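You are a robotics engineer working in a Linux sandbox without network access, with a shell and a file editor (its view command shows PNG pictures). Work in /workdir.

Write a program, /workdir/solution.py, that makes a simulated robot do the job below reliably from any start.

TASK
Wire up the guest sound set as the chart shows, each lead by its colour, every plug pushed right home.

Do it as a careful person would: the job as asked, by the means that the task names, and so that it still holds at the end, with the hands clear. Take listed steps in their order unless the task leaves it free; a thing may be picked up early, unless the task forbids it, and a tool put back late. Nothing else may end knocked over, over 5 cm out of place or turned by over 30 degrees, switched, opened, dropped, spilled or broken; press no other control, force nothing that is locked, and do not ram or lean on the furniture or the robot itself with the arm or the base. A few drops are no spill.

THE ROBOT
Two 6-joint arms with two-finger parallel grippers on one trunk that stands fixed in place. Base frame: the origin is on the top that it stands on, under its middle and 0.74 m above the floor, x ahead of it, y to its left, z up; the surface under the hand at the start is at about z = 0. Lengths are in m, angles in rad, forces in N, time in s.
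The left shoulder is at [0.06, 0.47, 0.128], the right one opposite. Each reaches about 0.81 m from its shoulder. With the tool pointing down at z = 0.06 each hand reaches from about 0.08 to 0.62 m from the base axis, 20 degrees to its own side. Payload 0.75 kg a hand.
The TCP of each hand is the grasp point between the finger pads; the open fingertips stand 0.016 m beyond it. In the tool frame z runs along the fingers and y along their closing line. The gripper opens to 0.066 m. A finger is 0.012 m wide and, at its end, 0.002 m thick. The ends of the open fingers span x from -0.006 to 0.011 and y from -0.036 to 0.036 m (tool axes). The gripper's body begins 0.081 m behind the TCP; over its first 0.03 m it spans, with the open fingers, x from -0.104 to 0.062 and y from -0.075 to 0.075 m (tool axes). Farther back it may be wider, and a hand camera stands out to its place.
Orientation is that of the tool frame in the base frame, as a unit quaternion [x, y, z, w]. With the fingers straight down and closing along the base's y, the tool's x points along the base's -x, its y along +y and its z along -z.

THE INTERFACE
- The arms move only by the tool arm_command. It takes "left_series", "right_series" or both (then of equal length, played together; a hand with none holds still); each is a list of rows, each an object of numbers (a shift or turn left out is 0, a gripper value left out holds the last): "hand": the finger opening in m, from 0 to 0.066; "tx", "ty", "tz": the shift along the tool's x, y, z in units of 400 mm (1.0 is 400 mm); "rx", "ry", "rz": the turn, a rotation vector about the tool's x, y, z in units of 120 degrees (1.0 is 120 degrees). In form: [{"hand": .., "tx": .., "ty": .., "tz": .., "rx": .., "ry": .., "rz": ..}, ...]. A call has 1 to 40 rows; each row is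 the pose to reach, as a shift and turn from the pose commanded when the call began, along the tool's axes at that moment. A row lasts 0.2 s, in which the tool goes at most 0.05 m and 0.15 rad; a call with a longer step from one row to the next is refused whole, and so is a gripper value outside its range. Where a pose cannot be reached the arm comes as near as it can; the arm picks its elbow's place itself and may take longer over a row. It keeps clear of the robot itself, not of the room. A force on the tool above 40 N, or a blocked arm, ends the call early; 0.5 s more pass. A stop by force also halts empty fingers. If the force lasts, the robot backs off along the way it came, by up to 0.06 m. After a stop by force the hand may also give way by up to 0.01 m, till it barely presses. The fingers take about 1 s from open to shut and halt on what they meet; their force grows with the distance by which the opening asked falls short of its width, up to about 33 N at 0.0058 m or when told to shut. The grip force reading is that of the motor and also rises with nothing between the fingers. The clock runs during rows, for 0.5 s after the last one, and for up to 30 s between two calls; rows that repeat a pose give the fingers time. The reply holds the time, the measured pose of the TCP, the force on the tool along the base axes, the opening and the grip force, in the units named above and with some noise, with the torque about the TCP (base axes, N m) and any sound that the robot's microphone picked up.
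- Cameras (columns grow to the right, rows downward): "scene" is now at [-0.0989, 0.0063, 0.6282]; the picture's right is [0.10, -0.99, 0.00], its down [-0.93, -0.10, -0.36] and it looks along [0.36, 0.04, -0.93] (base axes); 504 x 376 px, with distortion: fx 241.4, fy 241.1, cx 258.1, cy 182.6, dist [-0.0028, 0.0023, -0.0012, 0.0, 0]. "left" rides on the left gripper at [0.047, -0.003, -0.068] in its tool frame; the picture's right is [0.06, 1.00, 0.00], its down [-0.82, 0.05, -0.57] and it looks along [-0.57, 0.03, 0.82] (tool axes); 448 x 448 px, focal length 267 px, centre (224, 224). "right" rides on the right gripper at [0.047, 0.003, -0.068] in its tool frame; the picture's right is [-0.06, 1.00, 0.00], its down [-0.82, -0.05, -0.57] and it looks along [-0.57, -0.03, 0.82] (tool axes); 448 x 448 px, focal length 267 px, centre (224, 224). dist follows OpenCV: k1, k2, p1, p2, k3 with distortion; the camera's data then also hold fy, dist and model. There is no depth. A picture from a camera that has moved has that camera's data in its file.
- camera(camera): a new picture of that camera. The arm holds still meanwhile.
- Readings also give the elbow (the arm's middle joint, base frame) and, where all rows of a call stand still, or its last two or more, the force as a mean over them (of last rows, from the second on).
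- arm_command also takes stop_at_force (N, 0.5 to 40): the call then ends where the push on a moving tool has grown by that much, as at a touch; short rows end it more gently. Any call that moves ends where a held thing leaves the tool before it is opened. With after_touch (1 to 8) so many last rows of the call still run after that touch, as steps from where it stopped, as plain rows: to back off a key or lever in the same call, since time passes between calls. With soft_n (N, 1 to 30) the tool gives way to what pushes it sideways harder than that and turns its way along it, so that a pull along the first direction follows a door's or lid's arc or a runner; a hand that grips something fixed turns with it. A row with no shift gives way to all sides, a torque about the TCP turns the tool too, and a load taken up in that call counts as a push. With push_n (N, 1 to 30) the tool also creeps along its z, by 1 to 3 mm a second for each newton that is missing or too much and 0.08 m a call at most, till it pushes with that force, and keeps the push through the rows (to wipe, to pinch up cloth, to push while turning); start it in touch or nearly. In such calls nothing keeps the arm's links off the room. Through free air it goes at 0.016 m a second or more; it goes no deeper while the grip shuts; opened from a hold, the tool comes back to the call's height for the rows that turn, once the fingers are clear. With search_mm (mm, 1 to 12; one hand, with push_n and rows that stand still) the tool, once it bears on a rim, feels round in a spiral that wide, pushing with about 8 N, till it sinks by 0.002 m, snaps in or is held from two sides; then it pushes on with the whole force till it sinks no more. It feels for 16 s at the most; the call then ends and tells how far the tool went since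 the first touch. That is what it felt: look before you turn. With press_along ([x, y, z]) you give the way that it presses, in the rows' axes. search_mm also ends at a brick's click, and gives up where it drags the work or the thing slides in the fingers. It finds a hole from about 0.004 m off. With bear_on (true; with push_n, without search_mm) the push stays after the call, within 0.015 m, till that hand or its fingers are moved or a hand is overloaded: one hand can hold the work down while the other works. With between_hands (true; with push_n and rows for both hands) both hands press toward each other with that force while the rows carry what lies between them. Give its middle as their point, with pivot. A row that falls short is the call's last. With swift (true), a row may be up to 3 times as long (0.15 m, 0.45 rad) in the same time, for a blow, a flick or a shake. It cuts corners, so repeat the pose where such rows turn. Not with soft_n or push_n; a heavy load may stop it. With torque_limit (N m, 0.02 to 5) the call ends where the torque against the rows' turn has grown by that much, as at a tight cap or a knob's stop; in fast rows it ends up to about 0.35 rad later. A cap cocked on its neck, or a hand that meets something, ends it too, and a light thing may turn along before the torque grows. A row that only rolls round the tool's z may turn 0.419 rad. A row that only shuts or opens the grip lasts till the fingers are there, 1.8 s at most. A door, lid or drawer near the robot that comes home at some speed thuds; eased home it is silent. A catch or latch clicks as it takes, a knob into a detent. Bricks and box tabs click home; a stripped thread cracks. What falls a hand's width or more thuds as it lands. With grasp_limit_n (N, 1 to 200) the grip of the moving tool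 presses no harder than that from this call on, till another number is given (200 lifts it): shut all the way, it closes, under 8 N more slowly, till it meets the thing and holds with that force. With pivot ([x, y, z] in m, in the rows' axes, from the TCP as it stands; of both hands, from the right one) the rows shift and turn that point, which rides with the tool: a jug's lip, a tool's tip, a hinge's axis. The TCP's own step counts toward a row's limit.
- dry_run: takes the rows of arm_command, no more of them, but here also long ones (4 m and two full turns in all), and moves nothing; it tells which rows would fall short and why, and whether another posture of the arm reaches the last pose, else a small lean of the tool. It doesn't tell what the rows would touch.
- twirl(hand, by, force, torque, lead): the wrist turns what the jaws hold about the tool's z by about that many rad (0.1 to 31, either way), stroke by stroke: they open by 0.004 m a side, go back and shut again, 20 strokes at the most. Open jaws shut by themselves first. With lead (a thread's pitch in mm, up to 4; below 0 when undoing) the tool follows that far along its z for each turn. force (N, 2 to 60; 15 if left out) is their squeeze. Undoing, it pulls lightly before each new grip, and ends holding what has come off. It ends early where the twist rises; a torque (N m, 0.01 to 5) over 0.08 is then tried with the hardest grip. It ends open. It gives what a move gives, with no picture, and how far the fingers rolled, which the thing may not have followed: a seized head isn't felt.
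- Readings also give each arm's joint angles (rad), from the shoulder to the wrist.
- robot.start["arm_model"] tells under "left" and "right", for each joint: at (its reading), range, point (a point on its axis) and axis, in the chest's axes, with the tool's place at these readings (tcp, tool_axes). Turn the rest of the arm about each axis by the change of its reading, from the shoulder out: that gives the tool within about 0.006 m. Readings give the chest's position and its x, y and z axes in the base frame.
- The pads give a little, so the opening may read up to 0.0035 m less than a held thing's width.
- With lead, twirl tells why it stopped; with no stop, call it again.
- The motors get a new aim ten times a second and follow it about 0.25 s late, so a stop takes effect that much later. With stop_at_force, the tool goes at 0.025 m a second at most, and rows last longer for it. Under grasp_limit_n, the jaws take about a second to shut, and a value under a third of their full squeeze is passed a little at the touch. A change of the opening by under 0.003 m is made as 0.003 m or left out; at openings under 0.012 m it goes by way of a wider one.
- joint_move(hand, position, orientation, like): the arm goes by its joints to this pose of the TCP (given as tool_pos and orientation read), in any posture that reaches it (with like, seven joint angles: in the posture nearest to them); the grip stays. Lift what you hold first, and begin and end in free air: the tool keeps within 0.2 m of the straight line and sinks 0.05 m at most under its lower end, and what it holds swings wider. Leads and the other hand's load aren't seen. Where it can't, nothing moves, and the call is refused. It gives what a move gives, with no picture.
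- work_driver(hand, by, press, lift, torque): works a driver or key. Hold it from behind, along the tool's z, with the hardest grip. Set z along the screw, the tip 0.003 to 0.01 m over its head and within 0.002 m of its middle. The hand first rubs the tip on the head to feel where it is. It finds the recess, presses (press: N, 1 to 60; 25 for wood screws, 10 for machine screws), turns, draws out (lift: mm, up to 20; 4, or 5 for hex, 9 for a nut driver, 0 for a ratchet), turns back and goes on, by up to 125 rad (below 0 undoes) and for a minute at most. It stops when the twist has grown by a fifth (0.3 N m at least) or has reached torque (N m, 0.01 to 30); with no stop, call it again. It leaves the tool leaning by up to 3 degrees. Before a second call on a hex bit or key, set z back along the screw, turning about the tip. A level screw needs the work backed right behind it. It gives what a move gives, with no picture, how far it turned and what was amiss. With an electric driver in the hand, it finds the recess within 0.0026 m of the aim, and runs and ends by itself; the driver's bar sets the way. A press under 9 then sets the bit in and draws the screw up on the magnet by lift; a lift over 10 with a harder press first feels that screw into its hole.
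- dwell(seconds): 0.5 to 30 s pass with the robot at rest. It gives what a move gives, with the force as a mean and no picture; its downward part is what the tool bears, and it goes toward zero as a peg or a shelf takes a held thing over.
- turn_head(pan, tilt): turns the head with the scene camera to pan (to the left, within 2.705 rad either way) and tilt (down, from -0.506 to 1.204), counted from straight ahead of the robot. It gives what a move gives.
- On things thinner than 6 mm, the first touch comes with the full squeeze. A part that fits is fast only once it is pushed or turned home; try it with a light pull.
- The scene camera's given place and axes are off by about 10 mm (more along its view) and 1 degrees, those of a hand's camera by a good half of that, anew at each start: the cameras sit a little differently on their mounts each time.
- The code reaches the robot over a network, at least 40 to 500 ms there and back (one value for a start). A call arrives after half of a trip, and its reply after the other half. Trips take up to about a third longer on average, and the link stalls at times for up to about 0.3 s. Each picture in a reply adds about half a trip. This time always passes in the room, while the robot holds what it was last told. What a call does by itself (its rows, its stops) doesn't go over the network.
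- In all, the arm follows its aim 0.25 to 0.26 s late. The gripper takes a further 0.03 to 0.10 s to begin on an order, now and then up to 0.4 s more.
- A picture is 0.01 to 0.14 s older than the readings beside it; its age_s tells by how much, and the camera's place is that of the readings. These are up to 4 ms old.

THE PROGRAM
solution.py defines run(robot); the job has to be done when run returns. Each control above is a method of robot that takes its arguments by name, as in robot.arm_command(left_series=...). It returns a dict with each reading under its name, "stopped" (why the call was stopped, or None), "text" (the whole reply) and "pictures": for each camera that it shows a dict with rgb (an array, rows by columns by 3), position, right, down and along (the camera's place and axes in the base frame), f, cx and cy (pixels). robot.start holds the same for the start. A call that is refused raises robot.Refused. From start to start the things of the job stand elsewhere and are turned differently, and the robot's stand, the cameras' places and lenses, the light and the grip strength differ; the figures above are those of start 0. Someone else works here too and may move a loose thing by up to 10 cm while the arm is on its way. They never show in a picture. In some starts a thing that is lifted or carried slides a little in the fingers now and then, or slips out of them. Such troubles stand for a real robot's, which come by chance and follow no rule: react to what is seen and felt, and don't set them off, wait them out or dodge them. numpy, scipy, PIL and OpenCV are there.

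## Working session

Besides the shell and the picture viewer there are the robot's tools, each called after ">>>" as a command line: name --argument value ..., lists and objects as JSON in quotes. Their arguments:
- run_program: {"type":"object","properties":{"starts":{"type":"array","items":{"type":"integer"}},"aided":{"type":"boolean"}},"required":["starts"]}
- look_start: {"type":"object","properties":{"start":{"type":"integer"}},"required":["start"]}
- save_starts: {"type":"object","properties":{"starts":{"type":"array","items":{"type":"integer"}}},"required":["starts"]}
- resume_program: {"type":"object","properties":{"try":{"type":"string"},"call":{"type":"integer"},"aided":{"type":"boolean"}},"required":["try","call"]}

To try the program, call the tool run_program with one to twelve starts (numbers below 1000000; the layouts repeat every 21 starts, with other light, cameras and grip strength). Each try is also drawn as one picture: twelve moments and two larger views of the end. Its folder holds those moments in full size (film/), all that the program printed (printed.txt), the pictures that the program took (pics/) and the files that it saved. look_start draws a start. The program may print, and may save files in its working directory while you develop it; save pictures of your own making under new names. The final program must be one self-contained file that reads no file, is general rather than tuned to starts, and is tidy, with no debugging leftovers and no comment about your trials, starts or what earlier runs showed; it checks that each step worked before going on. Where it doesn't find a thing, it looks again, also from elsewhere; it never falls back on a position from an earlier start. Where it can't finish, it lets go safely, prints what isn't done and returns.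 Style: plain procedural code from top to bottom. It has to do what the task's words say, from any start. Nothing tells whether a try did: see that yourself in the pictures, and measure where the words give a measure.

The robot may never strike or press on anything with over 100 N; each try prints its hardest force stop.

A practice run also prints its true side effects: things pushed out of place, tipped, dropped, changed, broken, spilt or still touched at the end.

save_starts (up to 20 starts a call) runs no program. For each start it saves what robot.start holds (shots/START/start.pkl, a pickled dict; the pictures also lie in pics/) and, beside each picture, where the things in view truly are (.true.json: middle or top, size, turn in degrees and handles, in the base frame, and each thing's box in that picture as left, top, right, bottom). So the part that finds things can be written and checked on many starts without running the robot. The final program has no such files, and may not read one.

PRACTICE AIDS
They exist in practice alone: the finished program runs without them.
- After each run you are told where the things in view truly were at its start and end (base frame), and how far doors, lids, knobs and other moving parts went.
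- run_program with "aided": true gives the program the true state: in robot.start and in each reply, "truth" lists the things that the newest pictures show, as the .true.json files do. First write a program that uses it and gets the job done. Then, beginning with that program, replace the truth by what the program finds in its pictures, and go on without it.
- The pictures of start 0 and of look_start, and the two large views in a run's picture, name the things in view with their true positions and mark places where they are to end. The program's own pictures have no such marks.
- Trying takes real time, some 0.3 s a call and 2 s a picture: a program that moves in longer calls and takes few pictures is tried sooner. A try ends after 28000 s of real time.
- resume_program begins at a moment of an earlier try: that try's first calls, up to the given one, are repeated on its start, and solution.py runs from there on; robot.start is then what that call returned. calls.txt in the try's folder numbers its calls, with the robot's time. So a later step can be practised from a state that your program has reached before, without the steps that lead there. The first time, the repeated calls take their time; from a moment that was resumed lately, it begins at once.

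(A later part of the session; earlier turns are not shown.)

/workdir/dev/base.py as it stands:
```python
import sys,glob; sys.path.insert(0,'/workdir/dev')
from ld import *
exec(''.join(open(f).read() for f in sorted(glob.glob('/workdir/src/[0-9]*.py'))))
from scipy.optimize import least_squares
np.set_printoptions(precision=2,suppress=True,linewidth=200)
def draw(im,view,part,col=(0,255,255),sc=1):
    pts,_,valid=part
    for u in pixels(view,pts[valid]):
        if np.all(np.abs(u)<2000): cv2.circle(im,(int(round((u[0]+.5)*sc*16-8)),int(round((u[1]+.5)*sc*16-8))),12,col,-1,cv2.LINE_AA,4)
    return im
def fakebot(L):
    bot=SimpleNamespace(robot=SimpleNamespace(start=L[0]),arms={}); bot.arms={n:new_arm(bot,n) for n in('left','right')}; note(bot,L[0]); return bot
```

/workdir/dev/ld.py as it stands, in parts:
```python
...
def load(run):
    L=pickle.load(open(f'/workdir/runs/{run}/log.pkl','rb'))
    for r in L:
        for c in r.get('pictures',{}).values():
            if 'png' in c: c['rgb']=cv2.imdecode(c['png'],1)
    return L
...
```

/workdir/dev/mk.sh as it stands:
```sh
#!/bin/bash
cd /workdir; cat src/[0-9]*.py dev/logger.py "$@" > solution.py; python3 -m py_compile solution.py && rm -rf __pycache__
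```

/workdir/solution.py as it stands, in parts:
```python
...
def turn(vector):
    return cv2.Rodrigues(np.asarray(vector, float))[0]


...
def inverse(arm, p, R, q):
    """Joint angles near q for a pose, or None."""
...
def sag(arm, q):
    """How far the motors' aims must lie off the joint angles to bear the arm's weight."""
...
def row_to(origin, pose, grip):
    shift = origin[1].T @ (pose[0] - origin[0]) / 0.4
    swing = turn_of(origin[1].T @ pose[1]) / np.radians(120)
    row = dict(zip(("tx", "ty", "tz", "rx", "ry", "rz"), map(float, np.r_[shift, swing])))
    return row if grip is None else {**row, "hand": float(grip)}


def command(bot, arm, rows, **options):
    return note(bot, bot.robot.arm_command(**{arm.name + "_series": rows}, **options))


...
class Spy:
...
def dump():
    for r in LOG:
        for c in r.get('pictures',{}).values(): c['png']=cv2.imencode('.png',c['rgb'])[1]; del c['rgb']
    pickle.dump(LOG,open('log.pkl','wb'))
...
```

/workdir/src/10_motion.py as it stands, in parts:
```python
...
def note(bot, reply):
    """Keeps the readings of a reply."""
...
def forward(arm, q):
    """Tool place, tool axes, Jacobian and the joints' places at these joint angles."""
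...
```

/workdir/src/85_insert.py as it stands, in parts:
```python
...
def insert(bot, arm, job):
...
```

```bash
cd /workdir && sed -n '/SEEK/,$p' runs/015_start12/dbg.txt | cut -c1-190
```

```text
[61] SEEK red mic preamp [284.5  40.9   4.7] h-76 p-0
[61]   grasp st -19 spare 10 tilt 15 lean 0 floor 0.7 turn 0 cords 0
[63]   lying [286.2  45.6   7.6] h-76 p1 (66, 66)
[63]   grasp st -19 spare 10 tilt 15 lean 0 floor 0.7 turn 0 cords 0
[65]   lying [286.4  46.2   7.7] h-76 p1 (65, 65)
[68]   settled [-1.6 -1.5  0.1] [ 2.8 -4.1 -1.6]
[69]   closed st -16.7 dep 4.8 tilt 13.9 yaw -0.0 roll 0.0 gap 12.6
[71]   HELD st -16.1 dep 5.3 tilt 14.1 yaw 1.0 roll -0.0 gap 12.6 True
[73]   watch tip [-24.9  -2.1  -0.3] [-0.7  0.1 -0.6] st -15.8 dep 5.5 tilt 14.7 yaw 0.3 roll -0.0 gap 12.6 (37, 37) ((12, 16), (28, 28), (12, 12)) F [ 0.6 -0.5  1.7]
[75]   watch tip [-10.8  -0.1   0.6] [-0.7  0.4 -0.5] st -15.7 dep 5.7 tilt 14.8 yaw 0.4 roll -0.0 gap 12.6 (37, 37) ((6, 12), (23, 23), (7, 7)) F [-1.7  3.6 -0.6]
[77]   watch tip [-6.9 -0.6  0.4] [-0.8  0.4 -0.6] st -15.7 dep 5.7 tilt 14.8 yaw 0.3 roll -0.0 gap 12.6 (37, 37) ((6, 12), (23, 23), (6, 6)) F [-3.   2.9  0.5]
[79]   watch tip [-3.1  0.4 -0.2] [ 0.2 -0.5 -0. ] st -15.7 dep 5.7 tilt 14.7 yaw 0.3 roll -0.0 gap 12.6 (37, 37) ((5, 12), (20, 20), (3, 3)) F [-2.2  4.   0.2]
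[81]   watch tip [ 2.8 -0.4 -0. ] [ 0.2 -0.5 -0.1] st -15.8 dep 5.6 tilt 14.5 yaw 0.3 roll -0.0 gap 12.6 (37, 37) ((4, 12), (19, 19), (0, 0)) F [-4.1  4.9  0.4]
[82]  press 14 [294.  209.7  38.7] [-15.8   5.3   3.3]
[82]      tip [10.7 -0.6 -3.5] [ 0.8  1.1 -0.9]
[83]  press 14 [294.1 209.9  38.7] [-17.6   5.9   2. ]
[83]      tip [11.8 -0.5 -3.4] [ 0.7  1.3 -1.2]
[84]  press 19 [294.5 210.1  38.5] [-21.7   3.9   1.4]
[84]      tip [11.3 -0.7 -4.7] [ 0.8  2.  -1.6]
[85]  press 24 [300.9 210.9  37.7] [-25.1   4.6   1.7]
[85]      tip [17.9 -0.4 -5.4] [ 0.9  2.4 -2.3]
[86]  press 24 [316.4 210.9  39. ] [-20.9   1.6   2. ]
[86]      tip [33.3 -0.8 -3.5] [ 0.4  1.9 -2.4]
[87]  press 24 [318.7 210.6  38.9] [-22.8  -4.8   2.8]
[87]      tip [35.3  0.6 -4.2] [ 0.3  2.  -0.8]
[92] see_box mic preamp True ((58, 64), (26, 28), (9, 12)) 1.8 [325.3 211.   -0.5]
[92] INSPECT red mic preamp True out 9.2 (66, 66) [(array([315., 212.,  30.]), -90.0, 91)] [(array([379., 211.,  37.]), -91.0, 0)]
[94] see_box audio interface True ((49, 59), (44, 44), (24, 24)) 1.3 [324.8  14.8  -0.3]
[96]  find [('1.22', '[228.5 121.3   6.9] h-60 p0'), ('0.64', '[195.4 171.7   6.9] h128 p0'), ('0.58', '[180.4 276.9   6.9] h135 p0'), ('0.58', '[246.6 212.2   6.9] h-45 p0')]
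[96]   lying [227.8 120.5   5.4] h-62 p-1 (66, 66)
[96] SEEK red audio interface [227.8 120.5   5.4] h-62 p-1
[96]   grasp st -19 spare 14 tilt 15 lean 0 floor 0.7 turn 0 cords 0
[98]   lying [227.8 122.8   7.1] h-62 p1 (65, 65)
[98]   grasp st -19 spare 14 tilt 15 lean 0 floor 0.7 turn 0 cords 0
[100]   lying [227.2 122.7   7.6] h-62 p2 (66, 66)
[103]   settled [-0.  -0.5 -0.1] [0.5 0.  1.2]
[104]   closed st -17.4 dep 5.0 tilt 13.5 yaw 0.0 roll 0.0 gap 12.4
[106]   HELD st -17.7 dep 6.1 tilt 14.6 yaw 0.5 roll 0.0 gap 12.4 True
[108]   watch tip [-22.8  -2.8   4.4] [-0.7 -0.5  0. ] st -17.9 dep 5.9 tilt 14.1 yaw 0.2 roll 0.0 gap 12.4 (39, 39) ((10, 14), (23, 23), (12, 12)) F [ 1.5 -0.5  2.9]
[110]   watch tip [-9.5  2.5 -1.4] [-0.2 -0.9  0.1] st -18.1 dep 5.7 tilt 13.6 yaw 0.2 roll 0.0 gap 12.4 (39, 39) ((9, 14), (18, 18), (10, 10)) F [-2.   6.6  0.3]
[112]   watch tip [-7.3  0.2 -0.3] [-0.4 -1.   0. ] st -18.1 dep 5.8 tilt 13.6 yaw 0.2 roll 0.0 gap 12.4 (39, 39) ((9, 15), (23, 23), (7, 7)) F [-2.8  6.8 -0.2]
[114]   watch tip [ 1.2 -0.1 -0.7] [-0.5 -0.7  0.1] st -18.0 dep 5.8 tilt 13.7 yaw 0.2 roll 0.1 gap 12.4 (39, 39) ((10, 16), (19, 19), (0, 0)) F [-4.6  7.   1.2]
[115]  press 14 [290.8  44.2  36.8] [-14.5  12.6   4.6]
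[115]      tip [ 9.6 -1.6 -3.5] [ 0.1  0.5 -1. ]
[116]  press 14 [291.1  44.3  36.7] [-16.5  10.8   3.2]
[116]      tip [ 9.9 -1.5 -5.1] [ 0.2  1.3 -1.8]
[117]  press 19 [291.5  44.6  36.5] [-19.7   6.6   3.9]
[117]      tip [10.1 -2.3 -5.6] [ 0.1  2.  -2.8]
[118]  press 24 [294.9  44.9  36.5] [-23.7   7.6   2.2]
[118]      tip [13.7 -2.4 -6.2] [ 0.1  2.7 -3.8]
[119]  press 24 [304.6  45.3  36.3] [-23.3   5.5   0.7]
[119]      tip [23.  -2.2 -7. ] [ 0.1  2.7 -4.3]
[120]  press 24 [311.1  44.9  36.2] [-26.    6.5   1.3]
[120]      tip [29.7 -3.6 -6.3] [ 0.   2.8 -5.1]
[121] STOP stopped in row 4 (left hand): the arm was blocked; the commanded pose is now the measured one
[121]  press 24 [311.2  44.5  36.2] [ 1.  -2.3  1.2]
[121]      tip [29.3 -4.6 -5.9] [-0.1  3.  -5.3]
[122]  press 28 [312.6  43.3  35.5] [-21.    7.5  11. ]
[122]      tip [29.7 -6.3 -9.2] [ 1.4  5.4 -6.8]
[127] see_box audio interface True ((72, 74), (91, 94), (35, 39)) 0.9 [324.6  14.8   0. ]
[127] INSPECT red audio interface True out 21.6 (54, 61) [(array([305.,  46.,  28.]), -93.0, 94)] [(array([381.,  14.,  39.]), -90.0, 0)]
[129] see_box jingle player True ((69, 69), (26, 28), (12, 12)) 0.5 [323.6 335.9   0.1]
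[131]  find [('1.23', '[175.7 107.7   5.9] h-67 p0'), ('1.12', '[134.1  93.    5.9] h-45 p0'), ('0.69', '[149.  161.6   5.9] h120 p0'), ('0.65', '[ 54.2 223.2   5.9] h-67 p0')]
[131]   lying [174.2 106.6   4.3] h-70 p-2 (66, 66)
[131]   lying [132.4  89.9   3.4] h-46 p-1 (66, 66)
[131] SEEK yellow jingle player [174.2 106.6   4.3] h-70 p-2
[131]   grasp st -19 spare 14 tilt 15 lean 0 floor 0.7 turn 0 cords 0
[133]   lying [174.6 109.    4.3] h-69 p1 (65, 65)
[133]   grasp st -19 spare 14 tilt 15 lean 0 floor 0.7 turn 0 cords 268
[135]   lying [174.9 109.    5.4] h-69 p1 (66, 66)
[137]   settled [-0.9 -0.2  0. ] [-2.3  4.8  1.8]
[138]   closed st -18.2 dep 3.9 tilt 13.6 yaw 0.0 roll 0.0 gap 10.4
[140]   HELD st -17.7 dep 5.0 tilt 14.9 yaw -0.2 roll 0.0 gap 10.4 True
[142]   watch tip [-24.8  -1.6  -1.8] [-0.7  0.8  0.2] st -17.7 dep 4.9 tilt 15.2 yaw -0.5 roll 0.0 gap 10.4 (35, 35) ((8, 11), (26, 26), (12, 12)) F [ 0.4 -0.7  2.4]
[144]   watch tip [-11.9   1.   -0.8] [ 0.2 -0.5 -0.1] st -18.0 dep 4.7 tilt 14.6 yaw -0.3 roll 0.0 gap 10.4 (35, 35) ((7, 10), (17, 17), (12, 12)) F [-4.   2.   0.5]
[146]   watch tip [-4.4 -1.5  1.4] [ 0.1 -0.8  0.1] st -18.0 dep 4.6 tilt 14.6 yaw -0.2 roll 0.1 gap 10.4 (35, 35) ((6, 9), (10, 10), (6, 6)) F [-4.   2.1 -0.9]
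[148]   watch tip [-4.1  1.3 -0.4] [ 0.2 -0.8  0.4] st -18.0 dep 4.6 tilt 14.5 yaw -0.1 roll 0.1 gap 10.4 (35, 35) ((7, 10), (13, 13), (8, 8)) F [-1.4 -1.4  2.7]
[150]   watch tip [-3.4  0.9 -0. ] [ 0.3 -0.8  0.7] st -18.1 dep 4.5 tilt 14.2 yaw -0.1 roll 0.1 gap 10.4 (35, 35) ((7, 10), (12, 12), (6, 6)) F [-3.4  2.4 -0.4]
[152]   watch tip [-2.9 -0.  -0.3] [-0.1 -0.5 -0.4] st -18.2 dep 4.4 tilt 14.0 yaw -0.0 roll 0.1 gap 10.4 (37, 37) ((6, 9), (12, 12), (5, 5)) F [-2.6  1.9 -0.7]
[154] see_box jingle player False ((6, 9), (8, 8), (0, 0)) 1.5 [323.5 336.    0.4]
[154]   watch tip [ 2.7 -0.9  0.5] [-0.2 -0.8 -0.1] st -18.4 dep 4.1 tilt 13.6 yaw -0.0 roll 0.1 gap 10.4 (37, 37) ((6, 9), (9, 9), (1, 1)) F [-4.9  1.4 -0.8]
[155]  press 14 [307.  334.5  40.6] [-18.6   3.2   6.1]
[155]      tip [11.6  0.1 -4.1] [ 0.4  1.  -0.5]
[156]  press 14 [307.2 334.6  40.7] [-19.2   1.8   3.1]
[156]      tip [11.3  0.4 -5. ] [ 0.5  1.4 -0.7]
[157]  press 19 [308.7 334.7  39.8] [-24.5   3.2   3.5]
[157]      tip [12.9 -0.1 -5.5] [ 0.5  2.1 -0.8]
[158]  press 24 [318.4 334.8  38.9] [-25.9   2.4   0.6]
[158]      tip [22.8 -0.  -7. ] [ 0.6  2.6 -1.1]
[163] see_box jingle player True ((60, 62), (20, 28), (10, 12)) 0.6 [324.3 335.5   0.6]
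[163] INSPECT yellow jingle player True out 5.1 (66, 66) [(array([311., 335.,  29.]), -89.0, 91)] [(array([380., 335.,  32.]), -90.0, 0)]
[165] see_box audio interface True ((54, 62), (33, 33), (12, 12)) 1.5 [324.6  15.1   0.3]
[167]  find [('1.10', '[134.1  89.5   5.9] h-52 p0'), ('0.74', '[ 56.  338.4   5.9] h90 p0'), ('0.71', '[176.5 294.9   5.9] h-150 p0'), ('0.70', '[281.4 347.1   5.9] h23 p0')]
[167]   lying [130.1  86.9   4.3] h-57 p0 (65, 65)
[167] SEEK yellow audio interface [130.1  86.9   4.3] h-57 p0
[167]   grasp st -19 spare 14 tilt 15 lean 0 floor 0.7 turn 0 cords 0
[169]   lying [130.7  89.9   4.8] h-56 p2 (66, 66)
[169]   grasp st -19 spare 14 tilt 15 lean 0 floor 0.7 turn 0 cords 0
[171]   lying [130.2  89.9   5.8] h-56 p2 (66, 66)
[172]   settled [-1.4  1.  -0.2] [-0.3  2.4 10.1]
[173]   closed st -19.7 dep 4.0 tilt 12.9 yaw 0.0 roll 0.0 gap 10.4
[175]   HELD st -18.2 dep 4.8 tilt 14.9 yaw 0.2 roll 0.0 gap 10.4 True
[177]   watch tip [-25.   0.  -0.] [-0. -0.  0.] st -18.2 dep 4.8 tilt 14.8 yaw -0.1 roll 0.0 gap 10.4 (35, 35) ((9, 17), (22, 22), (12, 12)) F [ 0.2 -0.5  2.1]
[179]   watch tip [-12.   -1.1  -0. ] [-0.1 -0.6 -0.1] st -18.5 dep 4.4 tilt 14.3 yaw -0.2 roll 0.1 gap 10.4 (35, 35) ((9, 17), (19, 19), (12, 12)) F [-2.   2.1 -0.1]
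[181]   watch tip [-6.4 -0.4  0.7] [-0.  -0.8 -0.4] st -18.5 dep 4.5 tilt 14.3 yaw -0.2 roll 0.1 gap 10.4 (35, 35) ((9, 17), (13, 13), (8, 8)) F [-2.8  4.9  0. ]
[183]   watch tip [-3.9  0.5  0.1] [ 0.1 -0.7 -0.4] st -18.5 dep 4.5 tilt 14.3 yaw -0.1 roll 0.1 gap 10.4 (35, 35) ((10, 18), (12, 12), (6, 6)) F [-3.4  4.3  1.3]
[185]   watch tip [-3.3  0.7 -0.7] [ 0.1 -0.9 -0.3] st -18.6 dep 4.4 tilt 14.1 yaw -0.1 roll 0.1 gap 10.4 (35, 35) ((10, 18), (12, 12), (7, 7)) F [-3.5  4.9  0.1]
[187]   watch tip [-2.1 -0.8 -0.1] [ 0.  -0.9 -0.3] st -18.6 dep 4.4 tilt 14.2 yaw 0.0 roll 0.1 gap 10.4 (35, 35) ((11, 18), (9, 9), (6, 6)) F [-3.6  5.2 -0.1]
[189]   watch tip [-1.9 -0.2 -0.5] [ 0.1 -0.6 -0.4] st -18.6 dep 4.3 tilt 14.2 yaw -0.0 roll 0.1 gap 10.4 (35, 35) ((10, 18), (10, 10), (6, 6)) F [ 1.1 -3.9 -2.3]
[191] see_box audio interface False ((13, 20), (8, 8), (1, 1)) 2.1 [324.7  15.1   0.2]
[191] see_box audio interface False ((9, 19), (8, 8), (1, 1)) 0.7 [324.7  15.1   0.2]
[191] TROUBLE in watch the audio interface is not where it was
[191] TROUBLE in insert the audio interface is not where it was
[191] FAILED the audio interface is not where it was
[195] PUT DOWN [255.6 128.1   5.9] h-0 p0
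[198] see_box headphone amp True ((68, 74), (28, 28), (12, 12)) 0.6 [ 325.4 -175.6   -0.4]
[200]  find [('1.19', '[ 275.9 -152.5    6.9] h75 p0'), ('1.16', '[ 235.4 -142.     6.9] h75 p0'), ('0.61', '[ 215.3 -198.8    6.9] h-112 p0'), ('0.60', '[ 255.8 -209.3    6.9] h-112 p0')]
[200]   lying [ 276.2 -152.1    3.1] h77 p-2 (66, 66)
[200]   lying [ 234.1 -142.2    1.5] h77 p-3 (66, 66)
[200] SEEK blue headphone amp [ 276.2 -152.1    3.1] h77 p-2
[200]   grasp st -19 spare 14 tilt 15 lean 0 floor 0.7 turn 0 cords 0
[202]   lying [ 267.8 -150.7    4.1] h77 p2 (66, 66)
[202]   grasp st -19 spare 14 tilt 15 lean 0 floor 0.7 turn 0 cords 0
[204]   lying [ 267.6 -151.1    5.2] h77 p1 (63, 64)
[205]   settled [-0.8 -0.3  0.1] [-1.2 -0.5  7.1]
[206]   closed st -18.3 dep 4.8 tilt 13.9 yaw -0.0 roll 0.0 gap 12.4
[208]   HELD st -17.7 dep 4.8 tilt 13.9 yaw -0.8 roll -0.0 gap 12.4 True
[210]   watch tip [-24.7   2.4   0.6] [ 0.3 -0.4  0.4] st -17.7 dep 4.8 tilt 13.3 yaw -0.4 roll -0.0 gap 12.4 (37, 37) ((6, 12), (24, 24), (12, 12)) F [0.9 1.2 2.4]
[212]   watch tip [-9.7 -1.8 -0.5] [ 0.3 -0.6  0.5] st -17.6 dep 5.0 tilt 13.2 yaw -0.5 roll -0.0 gap 12.4 (37, 37) ((7, 12), (23, 23), (8, 8)) F [-2.4 -2.4  0.5]
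[214]   watch tip [-6.8 -0.2  0.2] [ 0.3 -0.8  0.4] st -17.6 dep 4.9 tilt 13.1 yaw -0.4 roll -0.0 gap 12.4 (37, 37) ((6, 11), (23, 23), (5, 5)) F [-4.  -4.8 -0.6]
[216]   watch tip [ 3.4 -0.1  0.4] [ 0.3 -0.8  0.4] st -17.7 dep 4.8 tilt 13.2 yaw -0.4 roll -0.1 gap 12.4 (37, 37) ((6, 11), (23, 23), (0, 0)) F [-3.7 -4.2 -0.1]
[217]  press 14 [ 303.3 -182.2   39.8] [-16.6  -8.9   6.3]
[217]      tip [19.8  1.6 -2.9] [-0.5  0.6  1. ]
[218]  press 14 [ 303.4 -182.4   39.8] [-18.1  -6.8   2.5]
[218]      tip [19.3  2.1 -3.3] [-0.4  1.   1.5]
[219]  press 19 [ 303.7 -182.3   39.9] [-22.   -6.9   3.1]
[219]      tip [19.8  2.2 -3.7] [-0.6  1.6  2. ]
[220]  press 24 [ 310.6 -182.1   38.9] [-24.7  -6.5   2.1]
[220]      tip [26.2  2.9 -5.3] [-0.7  2.1  2.4]
[221]  press 24 [ 319.4 -182.    38.3] [-28.   -8.9   2.6]
[221]      tip [35.4  2.5 -6.3] [-0.9  2.3  2.4]
[226] see_box headphone amp True ((58, 66), (25, 28), (8, 12)) 1.6 [ 325.8 -176.2    0.3]
[226] INSPECT blue headphone amp True out 10.7 (65, 65) [(array([ 312., -180.,   30.]), -89.0, 91)] [(array([ 378., -179.,   37.]), -89.0, 0)]
[228] see_box audio interface True ((53, 65), (44, 44), (22, 22)) 1.4 [324.   16.6  -0.8]
[230]  find [('1.16', '[ 250.9 -125.3    6.9] h38 p0'), ('0.60', '[ 200.5 -158.4    6.9] h-150 p0')]
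[230]   lying [ 248.6 -123.8    2.5] h40 p-1 (66, 66)
[230] SEEK blue audio interface [ 248.6 -123.8    2.5] h40 p-1
[230]   grasp st -19 spare 14 tilt 15 lean 0 floor 0.7 turn 0 cords 0
[232]   lying [ 242.1 -123.5    6.7] h40 p3 (65, 65)
[232]   grasp st -19 spare 14 tilt 15 lean 0 floor 0.7 turn 0 cords 0
[234]   lying [ 241.7 -123.6    7.2] h40 p2 (62, 62)
[237]   settled [ 1.3 -1.1  0.3] [ 2.7  3.2 -1.8]
[238]   closed st -17.6 dep 4.7 tilt 12.7 yaw -0.0 roll 0.0 gap 12.4
[240]   HELD st -18.3 dep 4.2 tilt 13.0 yaw -0.3 roll -0.0 gap 12.4 True
[242]   watch tip [-22.7   3.6   3.8] [ 0.6 -0.5  0.1] st -18.4 dep 4.3 tilt 12.6 yaw -0.2 roll 0.0 gap 12.4 (37, 37) ((10, 14), (23, 23), (12, 12)) F [0.  1.4 2.4]
[244]   watch tip [-13.   -0.5  -0.3] [0.4 0.1 0. ] st -18.3 dep 4.4 tilt 12.7 yaw -0.1 roll 0.0 gap 12.4 (37, 37) ((8, 14), (24, 24), (12, 12)) F [0.  1.1 2. ]
[246]   watch tip [-6.6 -2.5 -1.2] [-0.3  0.1 -0.2] st -18.2 dep 4.5 tilt 12.4 yaw -0.2 roll 0.0 gap 12.4 (37, 37) ((9, 15), (22, 22), (9, 9)) F [-2.7 -7.2 -0.7]
[248]   watch tip [-3.3  0.4  0.4] [-0.3 -0.3 -0.1] st -18.4 dep 4.4 tilt 12.1 yaw -0.2 roll 0.1 gap 12.4 (37, 37) ((9, 15), (23, 23), (3, 3)) F [-4.3 -7.7 -0.1]
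[250]   watch tip [-3.7 -0.1 -2.9] [-0.3  0.   0.1] st -18.2 dep 4.5 tilt 12.4 yaw -0.2 roll 0.1 gap 12.4 (37, 37) ((10, 15), (24, 24), (7, 7)) F [1.8 2.8 1.3]
[252]   watch tip [-3.1 -1.4  0.1] [-0.7  0.1 -0.2] st -18.2 dep 4.5 tilt 12.4 yaw -0.2 roll 0.1 gap 12.4 (37, 37) ((9, 16), (23, 23), (6, 6)) F [-2.3 -1.3 -3. ]
[254]   watch tip [-2.1 -0.   1.1] [-0.6  0.6 -0.1] st -18.1 dep 4.6 tilt 12.7 yaw -0.2 roll 0.1 gap 12.4 (37, 37) ((9, 16), (24, 24), (0, 0)) F [-4.2 -6.7  0.2]
[256]   watch tip [-1.1 -0.  -0.4] [-0.7  0.  -0.2] st -18.4 dep 4.3 tilt 12.1 yaw -0.2 roll 0.1 gap 12.4 (37, 37) ((8, 16), (24, 24), (2, 2)) F [-3.7 -7.   0.7]
[258]   watch tip [ 1.   0.8 -1. ] [-0.7  0.6 -0. ] st -18.2 dep 4.5 tilt 12.5 yaw -0.2 roll 0.1 gap 12.4 (37, 37) ((11, 18), (24, 24), (0, 0)) F [-4.1 -7.5  1.1]
[259]  press 14 [287.  -18.5  36.4] [-12.7  -9.9   1.4]
[259]      tip [ 1.1  3.  -7.1] [-1.5  2.   1.2]
[260]  press 19 [295.9 -19.5  34.9] [-19.1 -10.5   4.5]
[260]      tip [ 10.2   2.1 -10.2] [-1.8  2.7  2.2]
[261]  press 19 [296.1 -19.4  34.9] [-17.6  -1.6   5. ]
[261]      tip [  9.6   3.2 -10.4] [-1.7  3.3  3. ]
[262]  press 24 [302.7 -19.5  34.1] [-24.9  -9.    1.2]
[262]      tip [ 16.8   4.  -11. ] [-1.5  3.8  4.1]
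[263]  press 24 [313.6 -19.3  33.3] [-28.2 -14.8   3.6]
[263]      tip [ 27.4   4.6 -13.3] [-1.8  3.9  4.9]
[264] STOP stopped in row 6 (right hand): the arm was blocked; the commanded pose is now the measured one
[264]  press 24 [316.2 -19.8  33.3] [1.5 3.4 3. ]
[264]      tip [ 29.5   5.1 -12.8] [-1.6  3.9  5.2]
[265]  press 28 [316.1 -19.1  33.1] [-24.8 -20.7   4.2]
[265]      tip [ 29.6   6.2 -12.4] [-1.4  3.6  5.3]
[270] see_box audio interface True ((64, 75), (89, 92), (33, 40)) 1.3 [324.1  15.8  -0.2]
[270] INSPECT blue audio interface True out 22.9 (51, 65) [(array([304., -17.,  27.]), -87.0, 95)] [(array([381.,  14.,  39.]), -90.0, 0)]
[272] see_box field recorder True ((62, 67), (28, 28), (16, 16)) 1.3 [ 328.4 -320.2    0.8]
[274]  find [('1.13', '[ 95.  -41.4   5.6] h90 p0'), ('0.98', '[137.  -44.4   5.6] h90 p0')]
[274]   lying [ 95.8 -41.7   2.9] h86 p-2 (53, 61)
[274]   lying [137.7 -43.9   2.6] h86 p0 (46, 61)
[274] SEEK purple field recorder [137.7 -43.9   2.6] h86 p0
[274]   grasp st -19 spare 14 tilt 15 lean 0 floor 0.7 turn 0 cords 0
[276]   lying [134.4 -48.    5.9] h86 p-0 (56, 62)
[276]   grasp st -23 spare 14 tilt 3 lean 0 floor 4.2 turn 0 cords 248
[278]   lying [135.1 -48.    7. ] h86 p-1 (55, 62)
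[281]   settled [ 0.5 -1.3  0.4] [ 1.9  5.5 -1.9]
[282]   closed st -24.3 dep 0.7 tilt 3.5 yaw 0.0 roll 0.0 gap 17.2
[284]   HELD st -25.5 dep -0.1 tilt 2.6 yaw -1.3 roll 0.5 gap 17.2 False
[285] STOP stopped in row 4 (right hand): the force on the tool passed its limit at 40 N (the readings are from after the
[285] TROUBLE in travel the right arm was stopped on its way
[285] TROUBLE in put_down the right arm was stopped on its way
[285] TROUBLE in take the right arm was stopped on its way
[285] FAILED the right arm was stopped on its way
[289] PUT DOWN [164.8 -92.1   5.6] h90 p0
[292] see_box audio interface True ((56, 66), (39, 39), (17, 17)) 0.4 [323.9  16.1   0.1]
[294]  find [('1.20', '[ 93.5 -36.8   5.6] h90 p0'), ('1.15', '[173.5 -88.    5.6] h83 p0')]
[294]   lying [ 95.3 -38.2   3.6] h85 p-0 (45, 45)
[294]   lying [175.  -85.    1.9] h78 p1 (53, 61)
[294] SEEK purple audio interface [175.  -85.    1.9] h78 p1
[294]   grasp st -19 spare 14 tilt 15 lean 0 floor 0.7 turn 0 cords 0
[296]   lying [172.  -88.7   5.7] h77 p1 (54, 62)
[296]   grasp st -19 spare 14 tilt 15 lean 0 floor 0.7 turn 0 cords 287
[298]   lying [171.8 -89.1   5.8] h77 p-0 (54, 62)
[301]   settled [-0.1  0.9  0.9] [-3.   0.1  8.5]
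[302]   closed st -17.0 dep 2.7 tilt 15.7 yaw 0.0 roll 0.0 gap 16.8
[304]   HELD st -19.4 dep 2.3 tilt 15.3 yaw -1.1 roll -0.3 gap 16.8 True
[306]   watch tip [-25.   -1.6  -2.7] [-0.4  0.1  0.8] st -19.2 dep 2.5 tilt 15.3 yaw -0.7 roll -0.2 gap 16.8 (40, 40) ((16, 19), (28, 28), (16, 16)) F [-0.1  0.8  2.5]
[308]   watch tip [-13.2  -0.2  -2.2] [-0.9  0.7  1. ] st -19.0 dep 2.8 tilt 15.7 yaw -0.7 roll -0.2 gap 16.8 (40, 40) ((14, 18), (21, 21), (16, 16)) F [-2.7 -4.8  0.4]
[310]   watch tip [-5.   0.2  2.2] [ 0.  -0.2 -0. ] st -19.0 dep 2.7 tilt 15.8 yaw -0.7 roll -0.0 gap 16.8 (39, 40) ((14, 22), (12, 12), (6, 6)) F [-0.5  0.4 -3.9]
[312]   watch tip [-4.4  1.1 -0.4] [ 0.2 -0.1  0.2] st -18.9 dep 2.9 tilt 15.9 yaw -0.7 roll -0.1 gap 16.8 (39, 40) ((15, 20), (14, 14), (8, 8)) F [-1.5  0.5  1.5]
[314]   watch tip [-3.6  0.1 -0.4] [ 0.  -0.2  0.2] st -19.0 dep 2.8 tilt 15.8 yaw -0.6 roll -0.1 gap 16.8 (39, 40) ((16, 21), (13, 13), (8, 8)) F [ 2.   5.6 -2.8]
[316]   watch tip [ 1.1  0.9 -0.5] [ 0.2 -0.6  0.6] st -19.1 dep 2.6 tilt 15.1 yaw -0.6 roll -0.1 gap 16.8 (39, 41) ((16, 22), (11, 11), (0, 0)) F [-5.6 -7.   0.8]
[317]  press 14 [306.1 -75.3  42.8] [-14.8  -7.5   4.3]
[317]      tip [ 1.9  1.  -1.7] [-0.6  0.7  2. ]
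[318]  press 19 [306.3 -75.6  43. ] [-19.   -7.6   2.6]
[318]      tip [ 1.8  0.9 -1.9] [-1.   1.6  3.4]
[319] HEARD snap
[319]  press 24 [314.5 -75.8  43.3] [-24.   -7.    4.6]
[319]      tip [10.   0.9 -2.4] [-1.1  2.5  3.7]
[324] see_box audio interface True ((58, 63), (46, 56), (16, 28)) 2.3 [324.2  15.8   0.3]
[324] INSPECT purple audio interface True out 0.3 (44, 44) [(array([315., -72.,  30.]), -88.0, 90)] [(array([381.,  14.,  39.]), -90.0, 0)]
```

```bash
cd /workdir && python3 dev/show.py 015_start12 5 1.6 crop 120 80 330 330 81 88 114 123 154 159 258 266 316 320
```

```text
(no output)
```

View /workdir/view/m.png

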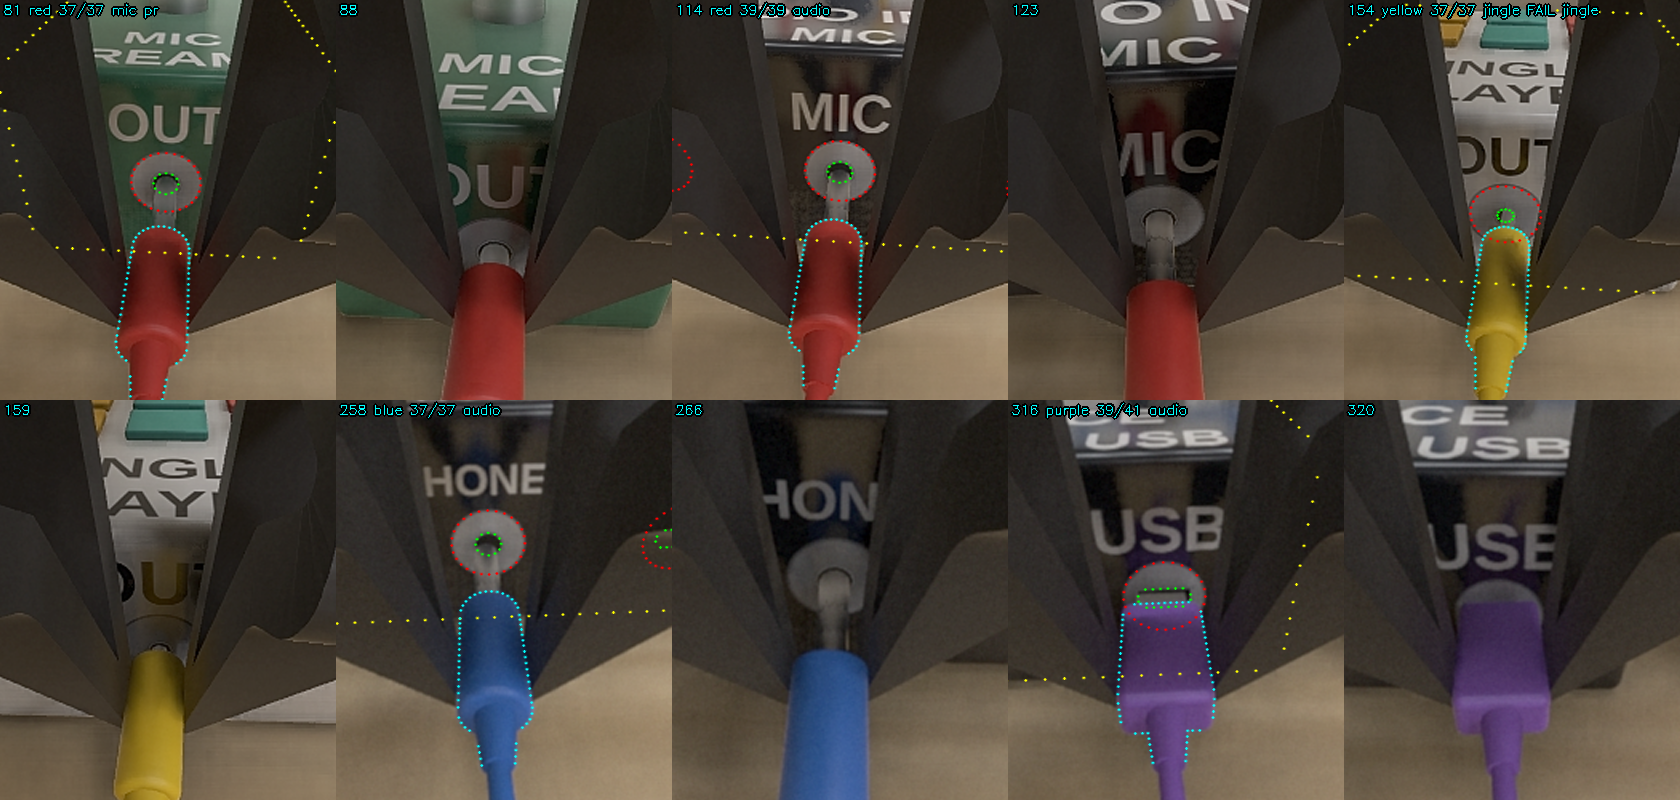

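```bash
cd /workdir && cat dev/stiff.py dev/small.py; python3 - <<'E'
import sys; sys.path.insert(0,'dev')
from ld import *
np.set_printoptions(precision=2,suppress=True,linewidth=200)
L=load('015_start12')
print(L[82]['text']); print(L[83]['text'][:300]); print(L[319]['text'][:400])
for i in list(range(80,89))+list(range(215,223)):
    r=L[i]; h='left' if i<200 else 'right'
    print(i,r['call'],r.get('time'),r[h+'_gripper_force'],r[h+'_finger_gap'],r[h+'_contact_force'],r[h+'_moment'])
E
```

```text
exec(open('/workdir/dev/base.py').read())
X=[];Y=[]
for run in('010_start0','008_start4','008_start9','007_start0'):
    L=load(run); bot=fakebot(L)
    for h,arm in bot.arms.items():
        note(bot,L[0]); cmd=(arm.p,arm.R); last=None
        for r in L[1:]:
            if r.get('call')!='arm_command': continue
            note(bot,r); rows=r['args'].get(h+'_series')
            if not rows: continue
            if r['stopped']: cmd=(arm.p,arm.R); last=None; continue
            w=rows[-1]; cmd=(cmd[0]+cmd[1]@(np.array([w.get(k,0) for k in('tx','ty','tz')])*.4),cmd[1]@turn(np.array([w.get(k,0) for k in('rx','ry','rz')])*np.radians(120)))
            qc=inverse(arm,*cmd,arm.q)
            if qc is None: last=None; continue
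            J=forward(arm,arm.q)[2]; tau=J.T@np.r_[r[h+'_contact_force'],r[h+'_moment']]; e=qc-arm.q
            if last is not None and np.abs(arm.q-last[2]).max()<.1: X.append(e-last[0]); Y.append(tau-last[1])
            last=(e,tau,arm.q)
X,Y=np.array(X),np.array(Y); print(len(X))
for j in range(6):
    k=-(X[:,j]@Y[:,j])/(X[:,j]@X[:,j]); print(j,'K %.1f'%k,'corr %.2f'%np.corrcoef(X[:,j],Y[:,j])[0,1],'res %.3f'%(Y[:,j]+k*X[:,j]).std(),'band torque %.3f'%(k*DEAD_BAND[j]))
exec(open('/workdir/dev/base.py').read())
np.set_printoptions(precision=1,suppress=True,linewidth=200)
run,h,lo,hi=sys.argv[1],sys.argv[2],int(sys.argv[3]),int(sys.argv[4])
L=load(run); bot=fakebot(L); arm=bot.arms[h]; cmd=(arm.p,arm.R); q0=arm.q; qc0=arm.q
for r in L[1:]:
    if r.get('call')!='arm_command': continue
    note(bot,r); rows=r['args'].get(h+'_series')
    if not rows: continue
    w=rows[-1]; cmd=(cmd[0]+cmd[1]@(np.array([w.get(k,0) for k in('tx','ty','tz')])*.4),cmd[1]@turn(np.array([w.get(k,0) for k in('rx','ry','rz')])*np.radians(120)))
    if r['stopped']: cmd=(arm.p,arm.R)
    qc=inverse(arm,*cmd,arm.q)
    if lo<=r['n']<=hi: print(r['n'],'dcmd',(qc-qc0)*1000,'dq',(arm.q-q0)*1000,'lag',(qc-arm.q-sag(arm,arm.q))*1000)
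    q0,qc0=arm.q,qc
time: 164.5
left_tool_pos: [0.294, 0.2097, 0.0387]
left_orientation: [-0.035, 0.993, -0.005, 0.112]
left_contact_force: [-15.8, 5.3, 3.3]
left_mean force: [-11.09, 5.89, 3.21]
left_moment: [-0.05, -0.06, 0.17]
left_finger_gap: 0.0126
left_gripper_force: 30.1
left_joint angles: [0.941, 0.094, 0.0, 2.152, -0.255, 0.778, 1.182]
left_elbow: [0.1121, 0.3992, 0.4211]
right_tool_pos: [0.2985, -0.4227, 0.264]
right_orientation: [-0.004, 1.0, 0.019, -0.012]
right_contact_force: [-1.0, 0.0, 0.1]
right_mean force: [-0.49, 0.28, -0.4]
right_moment: [0.0, -0.01, -0.04]
right_finger_gap: 0.04
right_gripper_force: 0.1
right_joint angles: [0.162, -0.365, 0.0, 1.822, 0.042, 1.703, 0.159]
right_elbow: [0.009, -0.4782, 0.4299]
left joints allow a turn about the tool's z of: [4.189, -1.745]
chest position: [0.0, 0.0001, 0.1279]
chest axes: [[1.0, 0.0, 0.0], [0.0, 1.0, 0.0], [0.0, 0.0, 1.0]]
head pan, tilt: [0.002, 1.079]
time: 166.9
left_tool_pos: [0.2941, 0.2099, 0.0387]
left_orientation: [-0.032, 0.994, -0.005, 0.109]
left_contact_force: [-17.6, 5.9, 2.0]
left_mean force: [-17.31, 5.25, 3.09]
left_moment: [-0.08, -0.02, 0.13]
left_finger_gap: 0.0126
left_gripper_force: 29.8
left_joint angles: [0.935, 0.094, 0.0, 2
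time: 567.6
left_tool_pos: [0.3067, 0.4172, 0.2598]
left_orientation: [-0.035, 0.999, -0.019, 0.003]
left_contact_force: [0.1, 0.4, -0.1]
left_mean force: [-0.22, 0.13, 0.02]
left_moment: [0.03, -0.01, -0.01]
left_finger_gap: 0.0404
left_gripper_force: 0.0
left_joint angles: [0.182, -0.358, 0.0, 1.831, 0.037, 1.655, 0.255]
left_elbow: [0.011, 0.4789, 0.43]
right_tool_pos: [0.3145, -0.0758, 0.0433]
80 arm_command 161.2 29.9 0.0126 [-4.1, 4.9, 0.4] [-0.05, -0.09, 0.05]Traceback (most recent call last):
  File "<stdin>", line 8, in <module>
KeyError: 'left_gripper_force'
```

```bash
cd /workdir && sed -i "s/for run in('010_start0','008_start4','008_start9','007_start0')/for run in('010_start0','008_start4','008_start9','007_start0')/" dev/stiff.py && python3 dev/stiff.py; python3 - <<'E'
exec(open('/workdir/dev/base.py').read())
np.set_printoptions(precision=2,suppress=True,linewidth=200)
L=load('015_start12'); bot=fakebot(L)
print([l for l in L[319]['text'].split('\n') if 'hear' in l or 'snap' in l], list(L[81].keys()))
for i in list(range(78,89))+list(range(213,223))+list(range(315,320)):
    r=L[i]; h='left' if i<200 else 'right'
    if r['call']!='arm_command': continue
    note(bot,r); arm=bot.arms[h]; J=forward(arm,arm.q)[2]
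    print(i,r[h+'_gripper_force'],r[h+'_finger_gap'],r[h+'_contact_force'],r[h+'_moment'],'tau',J.T@np.r_[r[h+'_contact_force'],r[h+'_moment']],'q',arm.q*1000//1)
E
```

```text
42
0 K 56.5 corr -0.79 res 0.375 band torque 0.350
1 K 47.5 corr -0.57 res 0.686 band torque 0.465
2 K 173.9 corr -0.81 res 0.814 band torque 1.183
3 K 30.2 corr -0.55 res 0.284 band torque 0.079
4 K 63.7 corr -0.37 res 0.896 band torque 0.108
5 K 6.4 corr -0.45 res 0.084 band torque 0.036
['heard: snap'] ['stopped', 'text', 'taken', 'truth', 'pictures', 'call', 'args', 'n', 'tag', 'view']
78 29.6 0.0126 [-2.2, 4.0, 0.2] [-0.07, 0.01, -0.03] tau [-0.28  0.28  1.64  0.08  0.83 -0.01] q [ 991.   58. 2199. -302.  763. 1283.]
80 29.9 0.0126 [-4.1, 4.9, 0.4] [-0.05, -0.09, 0.05] tau [-0.09  0.32  2.23  0.23  1.13  0.06] q [ 974.   68. 2183. -293.  764. 1258.]
82 30.1 0.0126 [-15.8, 5.3, 3.3] [-0.05, -0.06, 0.17] tau [ 2.7  -0.01  4.26  1.61  2.21  0.18] q [ 941.   94. 2152. -255.  778. 1182.]
83 29.8 0.0126 [-17.6, 5.9, 2.0] [-0.08, -0.02, 0.13] tau [3.06 0.58 5.21 1.83 2.51 0.15] q [ 935.   94. 2150. -248.  778. 1166.]
84 30.4 0.0126 [-21.7, 3.9, 1.4] [-0.11, 0.11, 0.18] tau [4.55 0.93 5.77 2.59 2.64 0.2 ] q [ 929.   98. 2145. -230.  784. 1140.]
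85 30.0 0.0126 [-25.1, 4.6, 1.7] [-0.02, 0.12, 0.15] tau [5.25 1.17 6.89 2.84 3.26 0.15] q [ 908.  110. 2129. -218.  787. 1098.]
86 30.5 0.0126 [-20.9, 1.6, 2.0] [-0.11, -0.02, 0.1] tau [4.91 0.47 4.92 2.38 2.28 0.12] q [ 873.  127. 2101. -215.  778. 1059.]
87 30.2 0.0126 [-22.8, -4.8, 2.8] [0.19, -0.16, 0.51] tau [6.64 0.01 3.48 3.08 1.64 0.46] q [ 869.  134. 2093. -215.  784. 1082.]
213 30.3 0.0124 [-4.0, -4.8, -0.6] [0.05, -0.04, -0.01] tau [0.1  0.69 2.42 0.28 1.14 0.02] q [1022.  129. 2089. -244.  834. 1192.]
215 30.0 0.0124 [-3.7, -4.2, -0.1] [0.0, -0.06, -0.02] tau [0.08 0.48 2.07 0.21 1.04 0.02] q [ 997.  143. 2068. -241.  836. 1164.]
217 30.5 0.0124 [-16.6, -8.9, 6.3] [0.05, -0.07, -0.12] tau [ 2.49 -0.96  4.55  1.43  2.96  0.13] q [ 951.  185. 2012. -208.  859. 1082.]
218 29.7 0.0126 [-18.1, -6.8, 2.5] [0.13, -0.04, -0.12] tau [3.44 0.35 5.2  1.92 2.75 0.14] q [ 948.  185. 2011. -197.  860. 1063.]
219 30.5 0.0126 [-22.0, -6.9, 3.1] [0.15, -0.01, -0.2] tau [4.44 0.34 5.95 2.47 3.2  0.22] q [ 941.  188. 2004. -182.  869. 1035.]
220 30.0 0.0128 [-24.7, -6.5, 2.1] [0.06, 0.09, -0.23] tau [5.26 1.   6.91 2.86 3.64 0.24] q [ 923.  204. 1984. -169.  874. 1002.]
221 29.9 0.0128 [-28.0, -8.9, 2.6] [0.2, -0.69, -0.48] tau [5.27 0.6  7.73 2.73 3.97 0.52] q [ 902.  222. 1960. -164.  881.  977.]
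315 30.1 0.0168 [-5.6, -7.0, 0.8] [0.1, -0.1, -0.01] tau [0.48 0.24 2.56 0.42 1.54 0.04] q [1110.  422. 1635. -265.  997. 1258.]
317 30.4 0.0168 [-14.8, -7.5, 4.3] [0.13, -0.14, -0.08] tau [ 3.91 -1.03  3.06  1.69  2.2   0.11] q [1100.  431. 1618. -239. 1016. 1204.]
318 29.6 0.0168 [-19.0, -7.6, 2.6] [0.06, -0.08, -0.05] tau [5.57 0.02 4.32 2.39 2.66 0.06] q [1093.  433. 1611. -220. 1026. 1161.]
319 30.0 0.017 [-24.0, -7.0, 4.6] [-0.22, 0.12, -0.28] tau [ 7.39 -0.4   4.77  3.24  3.39  0.23] q [1070.  447. 1585. -199. 1038. 1119.]
```

```bash
cd /workdir && cp solution.py runs/015_start12/solution_used.py && cat > dev/replay.py <<'E'
# replay.py run call... : feeds a run's log to the program that made it and saves the bot's state as it stood after these calls
import sys,os,copy,pickle; sys.path.insert(0,'/workdir/dev')
from ld import load
run=sys.argv[1]; want=set(map(int,sys.argv[2:])); L=load(run); os.makedirs('/tmp/rp',exist_ok=True); os.chdir('/tmp/rp')
G={}; exec(open(f'/workdir/runs/{run}/solution_used.py').read(),G)
nb=G['new_bot']; B=[]
G['new_bot']=lambda r:(B.append(nb(r)),B[0])[1]; G['dump']=lambda:0
class R:
    Refused=Exception; start=L[0]; n=0
    def __getattr__(s,name):
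        def f(**k):
            if s.n in want:
                b=B[0]; r=b.robot; b.robot=None; pickle.dump(b,open(f'/workdir/runs/{run}/bot{s.n}.pkl','wb')); b.robot=r
            if s.n>=max(want): os._exit(0)
            s.n+=1; assert L[s.n]['call']==name,(s.n,name); return L[s.n]
        return f
G['run'](R())
E
time python3 dev/replay.py 015_start12 73 79 83 108 112 142 152 177 189 210 242 306; ls runs/015_start12
cat > dev/x9.py <<'E'
def run(robot):
    robot=Spy(robot); bot=pickle.load(open('/workdir/runs/015_start12/bot83.pkl','rb')); bot.robot=robot; arm=bot.arms['left']
    try:
        rng=np.random.default_rng(0); P0=(arm.p,arm.R); q0=arm.q; last=P0
        for k in range(44):
            d=rng.uniform(-1,1,6)*[.02,.012,.012,.04,.025,.05]
            P=forward(arm,q0+d)[:2]
            if np.linalg.norm(P[0]-P0[0])>.008: d*=.008/np.linalg.norm(P[0]-P0[0]); P=forward(arm,q0+d)[:2]
            P=(P[0]-forward(arm,q0)[0]+P0[0],P[1])
            r=command(bot,arm,[row_to(last,P,None)]*4); last=P
    finally: dump()
E
dev/mk.sh dev/x9.py
```

```text
bot108.pkl
bot112.pkl
bot142.pkl
bot152.pkl
bot177.pkl
bot189.pkl
bot210.pkl
bot242.pkl
bot306.pkl
bot73.pkl
bot79.pkl
bot83.pkl
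calls.txt
dbg.txt
film
film.png
log.pkl
pics
printed.txt
solution.py
solution_used.py
real	0m30.477s
user	0m52.486s
sys	0m1.610s
```

>>> resume_program --try "015_start12" --call 83

```text
start 12: the program ran to its end; ended at 242 s after 44 calls; force stops 0; side effects: guest red lead b is still touched; picture: runs/016_start12/film.png
truly, at the start (base frame, m): yellow lead middle [0.129, 0.25, 0.003]; yellow plug middle [0.134, 0.106, 0.006], turned -170.0 degrees; yellow plug middle [0.175, 0.113, 0.006], turned -170.0 degrees; red lead middle [0.231, 0.188, 0.003]; red plug middle [0.248, 0.038, 0.007], turned -166.0 degrees; red plug middle [0.288, 0.048, 0.007], turned -165.0 degrees; blue lead middle [0.217, -0.299, 0.003]; blue plug middle [0.23, -0.148, 0.007], turned -13.0 degrees; blue plug middle [0.272, -0.157, 0.007], turned -13.0 degrees; purple lead middle [0.107, -0.198, 0.003]; purple plug middle [0.096, -0.057, 0.006], turned -4.0 degrees; purple plug middle [0.138, -0.061, 0.006], turned -4.0 degrees; mic preamp middle [0.322, 0.21, 0.037], turned -88.0 degrees; headphone amp middle [0.359, -0.178, 0.037], turned -99.0 degrees; audio interface middle [0.379, 0.014, 0.039], turned -90.0 degrees; field recorder middle [0.346, -0.313, 0.031], turned -108.0 degrees
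truly, at the end (base frame, m): yellow lead middle [0.104, 0.244, 0.003]; yellow plug middle [0.134, 0.106, 0.006], turned -170.0 degrees; yellow plug middle [0.174, 0.117, 0.006], turned -159.0 degrees; red lead middle [0.172, 0.265, 0.007]; red plug middle [0.229, 0.125, 0.007], turned -152.0 degrees; red plug middle [0.315, 0.213, 0.03], turned -91.0 degrees; blue lead middle [0.217, -0.299, 0.003]; blue plug middle [0.23, -0.148, 0.007], turned -13.0 degrees; blue plug middle [0.272, -0.157, 0.007], turned -13.0 degrees; purple lead middle [0.107, -0.198, 0.003]; purple plug middle [0.096, -0.057, 0.006], turned -4.0 degrees; purple plug middle [0.138, -0.061, 0.006], turned -4.0 degrees; mic preamp middle [0.381, 0.212, 0.037], turned -90.0 degrees; jingle player middle [0.381, 0.335, 0.032], turned -90.0 degrees; audio interface middle [0.381, 0.014, 0.039], turned -90.0 degrees; field recorder middle [0.381, -0.322, 0.031], turned -90.0 degrees
```

```bash
cd /workdir && sed -i 's/solution_used.py/solution.py/' dev/replay.py && rm runs/015_start12/solution_used.py && cat > dev/stiff2.py <<'E'
exec(open('/workdir/dev/base.py').read())
np.set_printoptions(precision=3,suppress=True,linewidth=200)
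L=load('016_start12'); bot=pickle.load(open('/workdir/runs/015_start12/bot83.pkl','rb')); arm=bot.arms['left']; h='left'
# unknown starting command: fit it too
def data(x):
    note(bot,L[0]); cmd=forward(arm,arm.q+x)[:2]; E=[];T=[];Q=[]
    for r in L[1:]:
        note(bot,r); w=r['args'][h+'_series'][-1]
        cmd=(cmd[0]+cmd[1]@(np.array([w.get(k,0) for k in('tx','ty','tz')])*.4),cmd[1]@turn(np.array([w.get(k,0) for k in('rx','ry','rz')])*np.radians(120)))
        qc=inverse(arm,*cmd,arm.q); J=forward(arm,arm.q)[2]
        E.append(qc-arm.q); T.append(-J.T@np.r_[r[h+'_contact_force'],r[h+'_moment']]); Q.append(arm.q)
    return np.array(E),np.array(T),np.array(Q)
x=np.zeros(6)
for it in range(3):
    E,T,Q=data(x); K=[];x0=[]
    for j in range(6):
        k,b=np.polyfit(E[:,j],T[:,j],1); K.append(k); x0.append(b/k)
        if it==2: print(j,'K %.1f'%k,'rev %.1f'%(1/np.polyfit(T[:,j],E[:,j],1)[0]),'corr %.2f'%np.corrcoef(E[:,j],T[:,j])[0,1],'e sd %.4f'%E[:,j].std(),'q sd %.4f'%Q[:,j].std(),'tau mean %.2f'%T[:,j].mean())
    x=x+np.array(x0)+(sag(arm,arm.q) if it==0 else 0)*0
print(x)
J=forward(arm,arm.q)[2]; C=J@np.diag(1/np.array(K))@J.T; print(C[:,0]*np.repeat([1000,57.3],3)); print(C[:3,:3]*1000)
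E
python3 dev/stiff2.py
```

```text
0 K 74.9 rev 83.1 corr 0.95 e sd 0.0106 q sd 0.0071 tau mean -1.80
1 K 104.3 rev 456.3 corr 0.48 e sd 0.0058 q sd 0.0018 tau mean 0.04
2 K 197.3 rev 244.9 corr 0.90 e sd 0.0069 q sd 0.0026 tau mean -1.51
3 K 37.7 rev 47.4 corr 0.89 e sd 0.0106 q sd 0.0153 tau mean -0.93
4 K 50.3 rev 159.0 corr 0.56 e sd 0.0076 q sd 0.0063 tau mean -0.76
5 K 15.2 rev 28.3 corr 0.73 e sd 0.0099 q sd 0.0225 tau mean -0.03
[-0.049  0.004 -0.021 -0.03  -0.023 -0.013]
[ 1.732  0.347  0.622 -0.076 -0.22   0.062]
[[ 1.732  0.347  0.622]
 [ 0.347  2.042 -0.663]
 [ 0.622 -0.663  1.587]]
```

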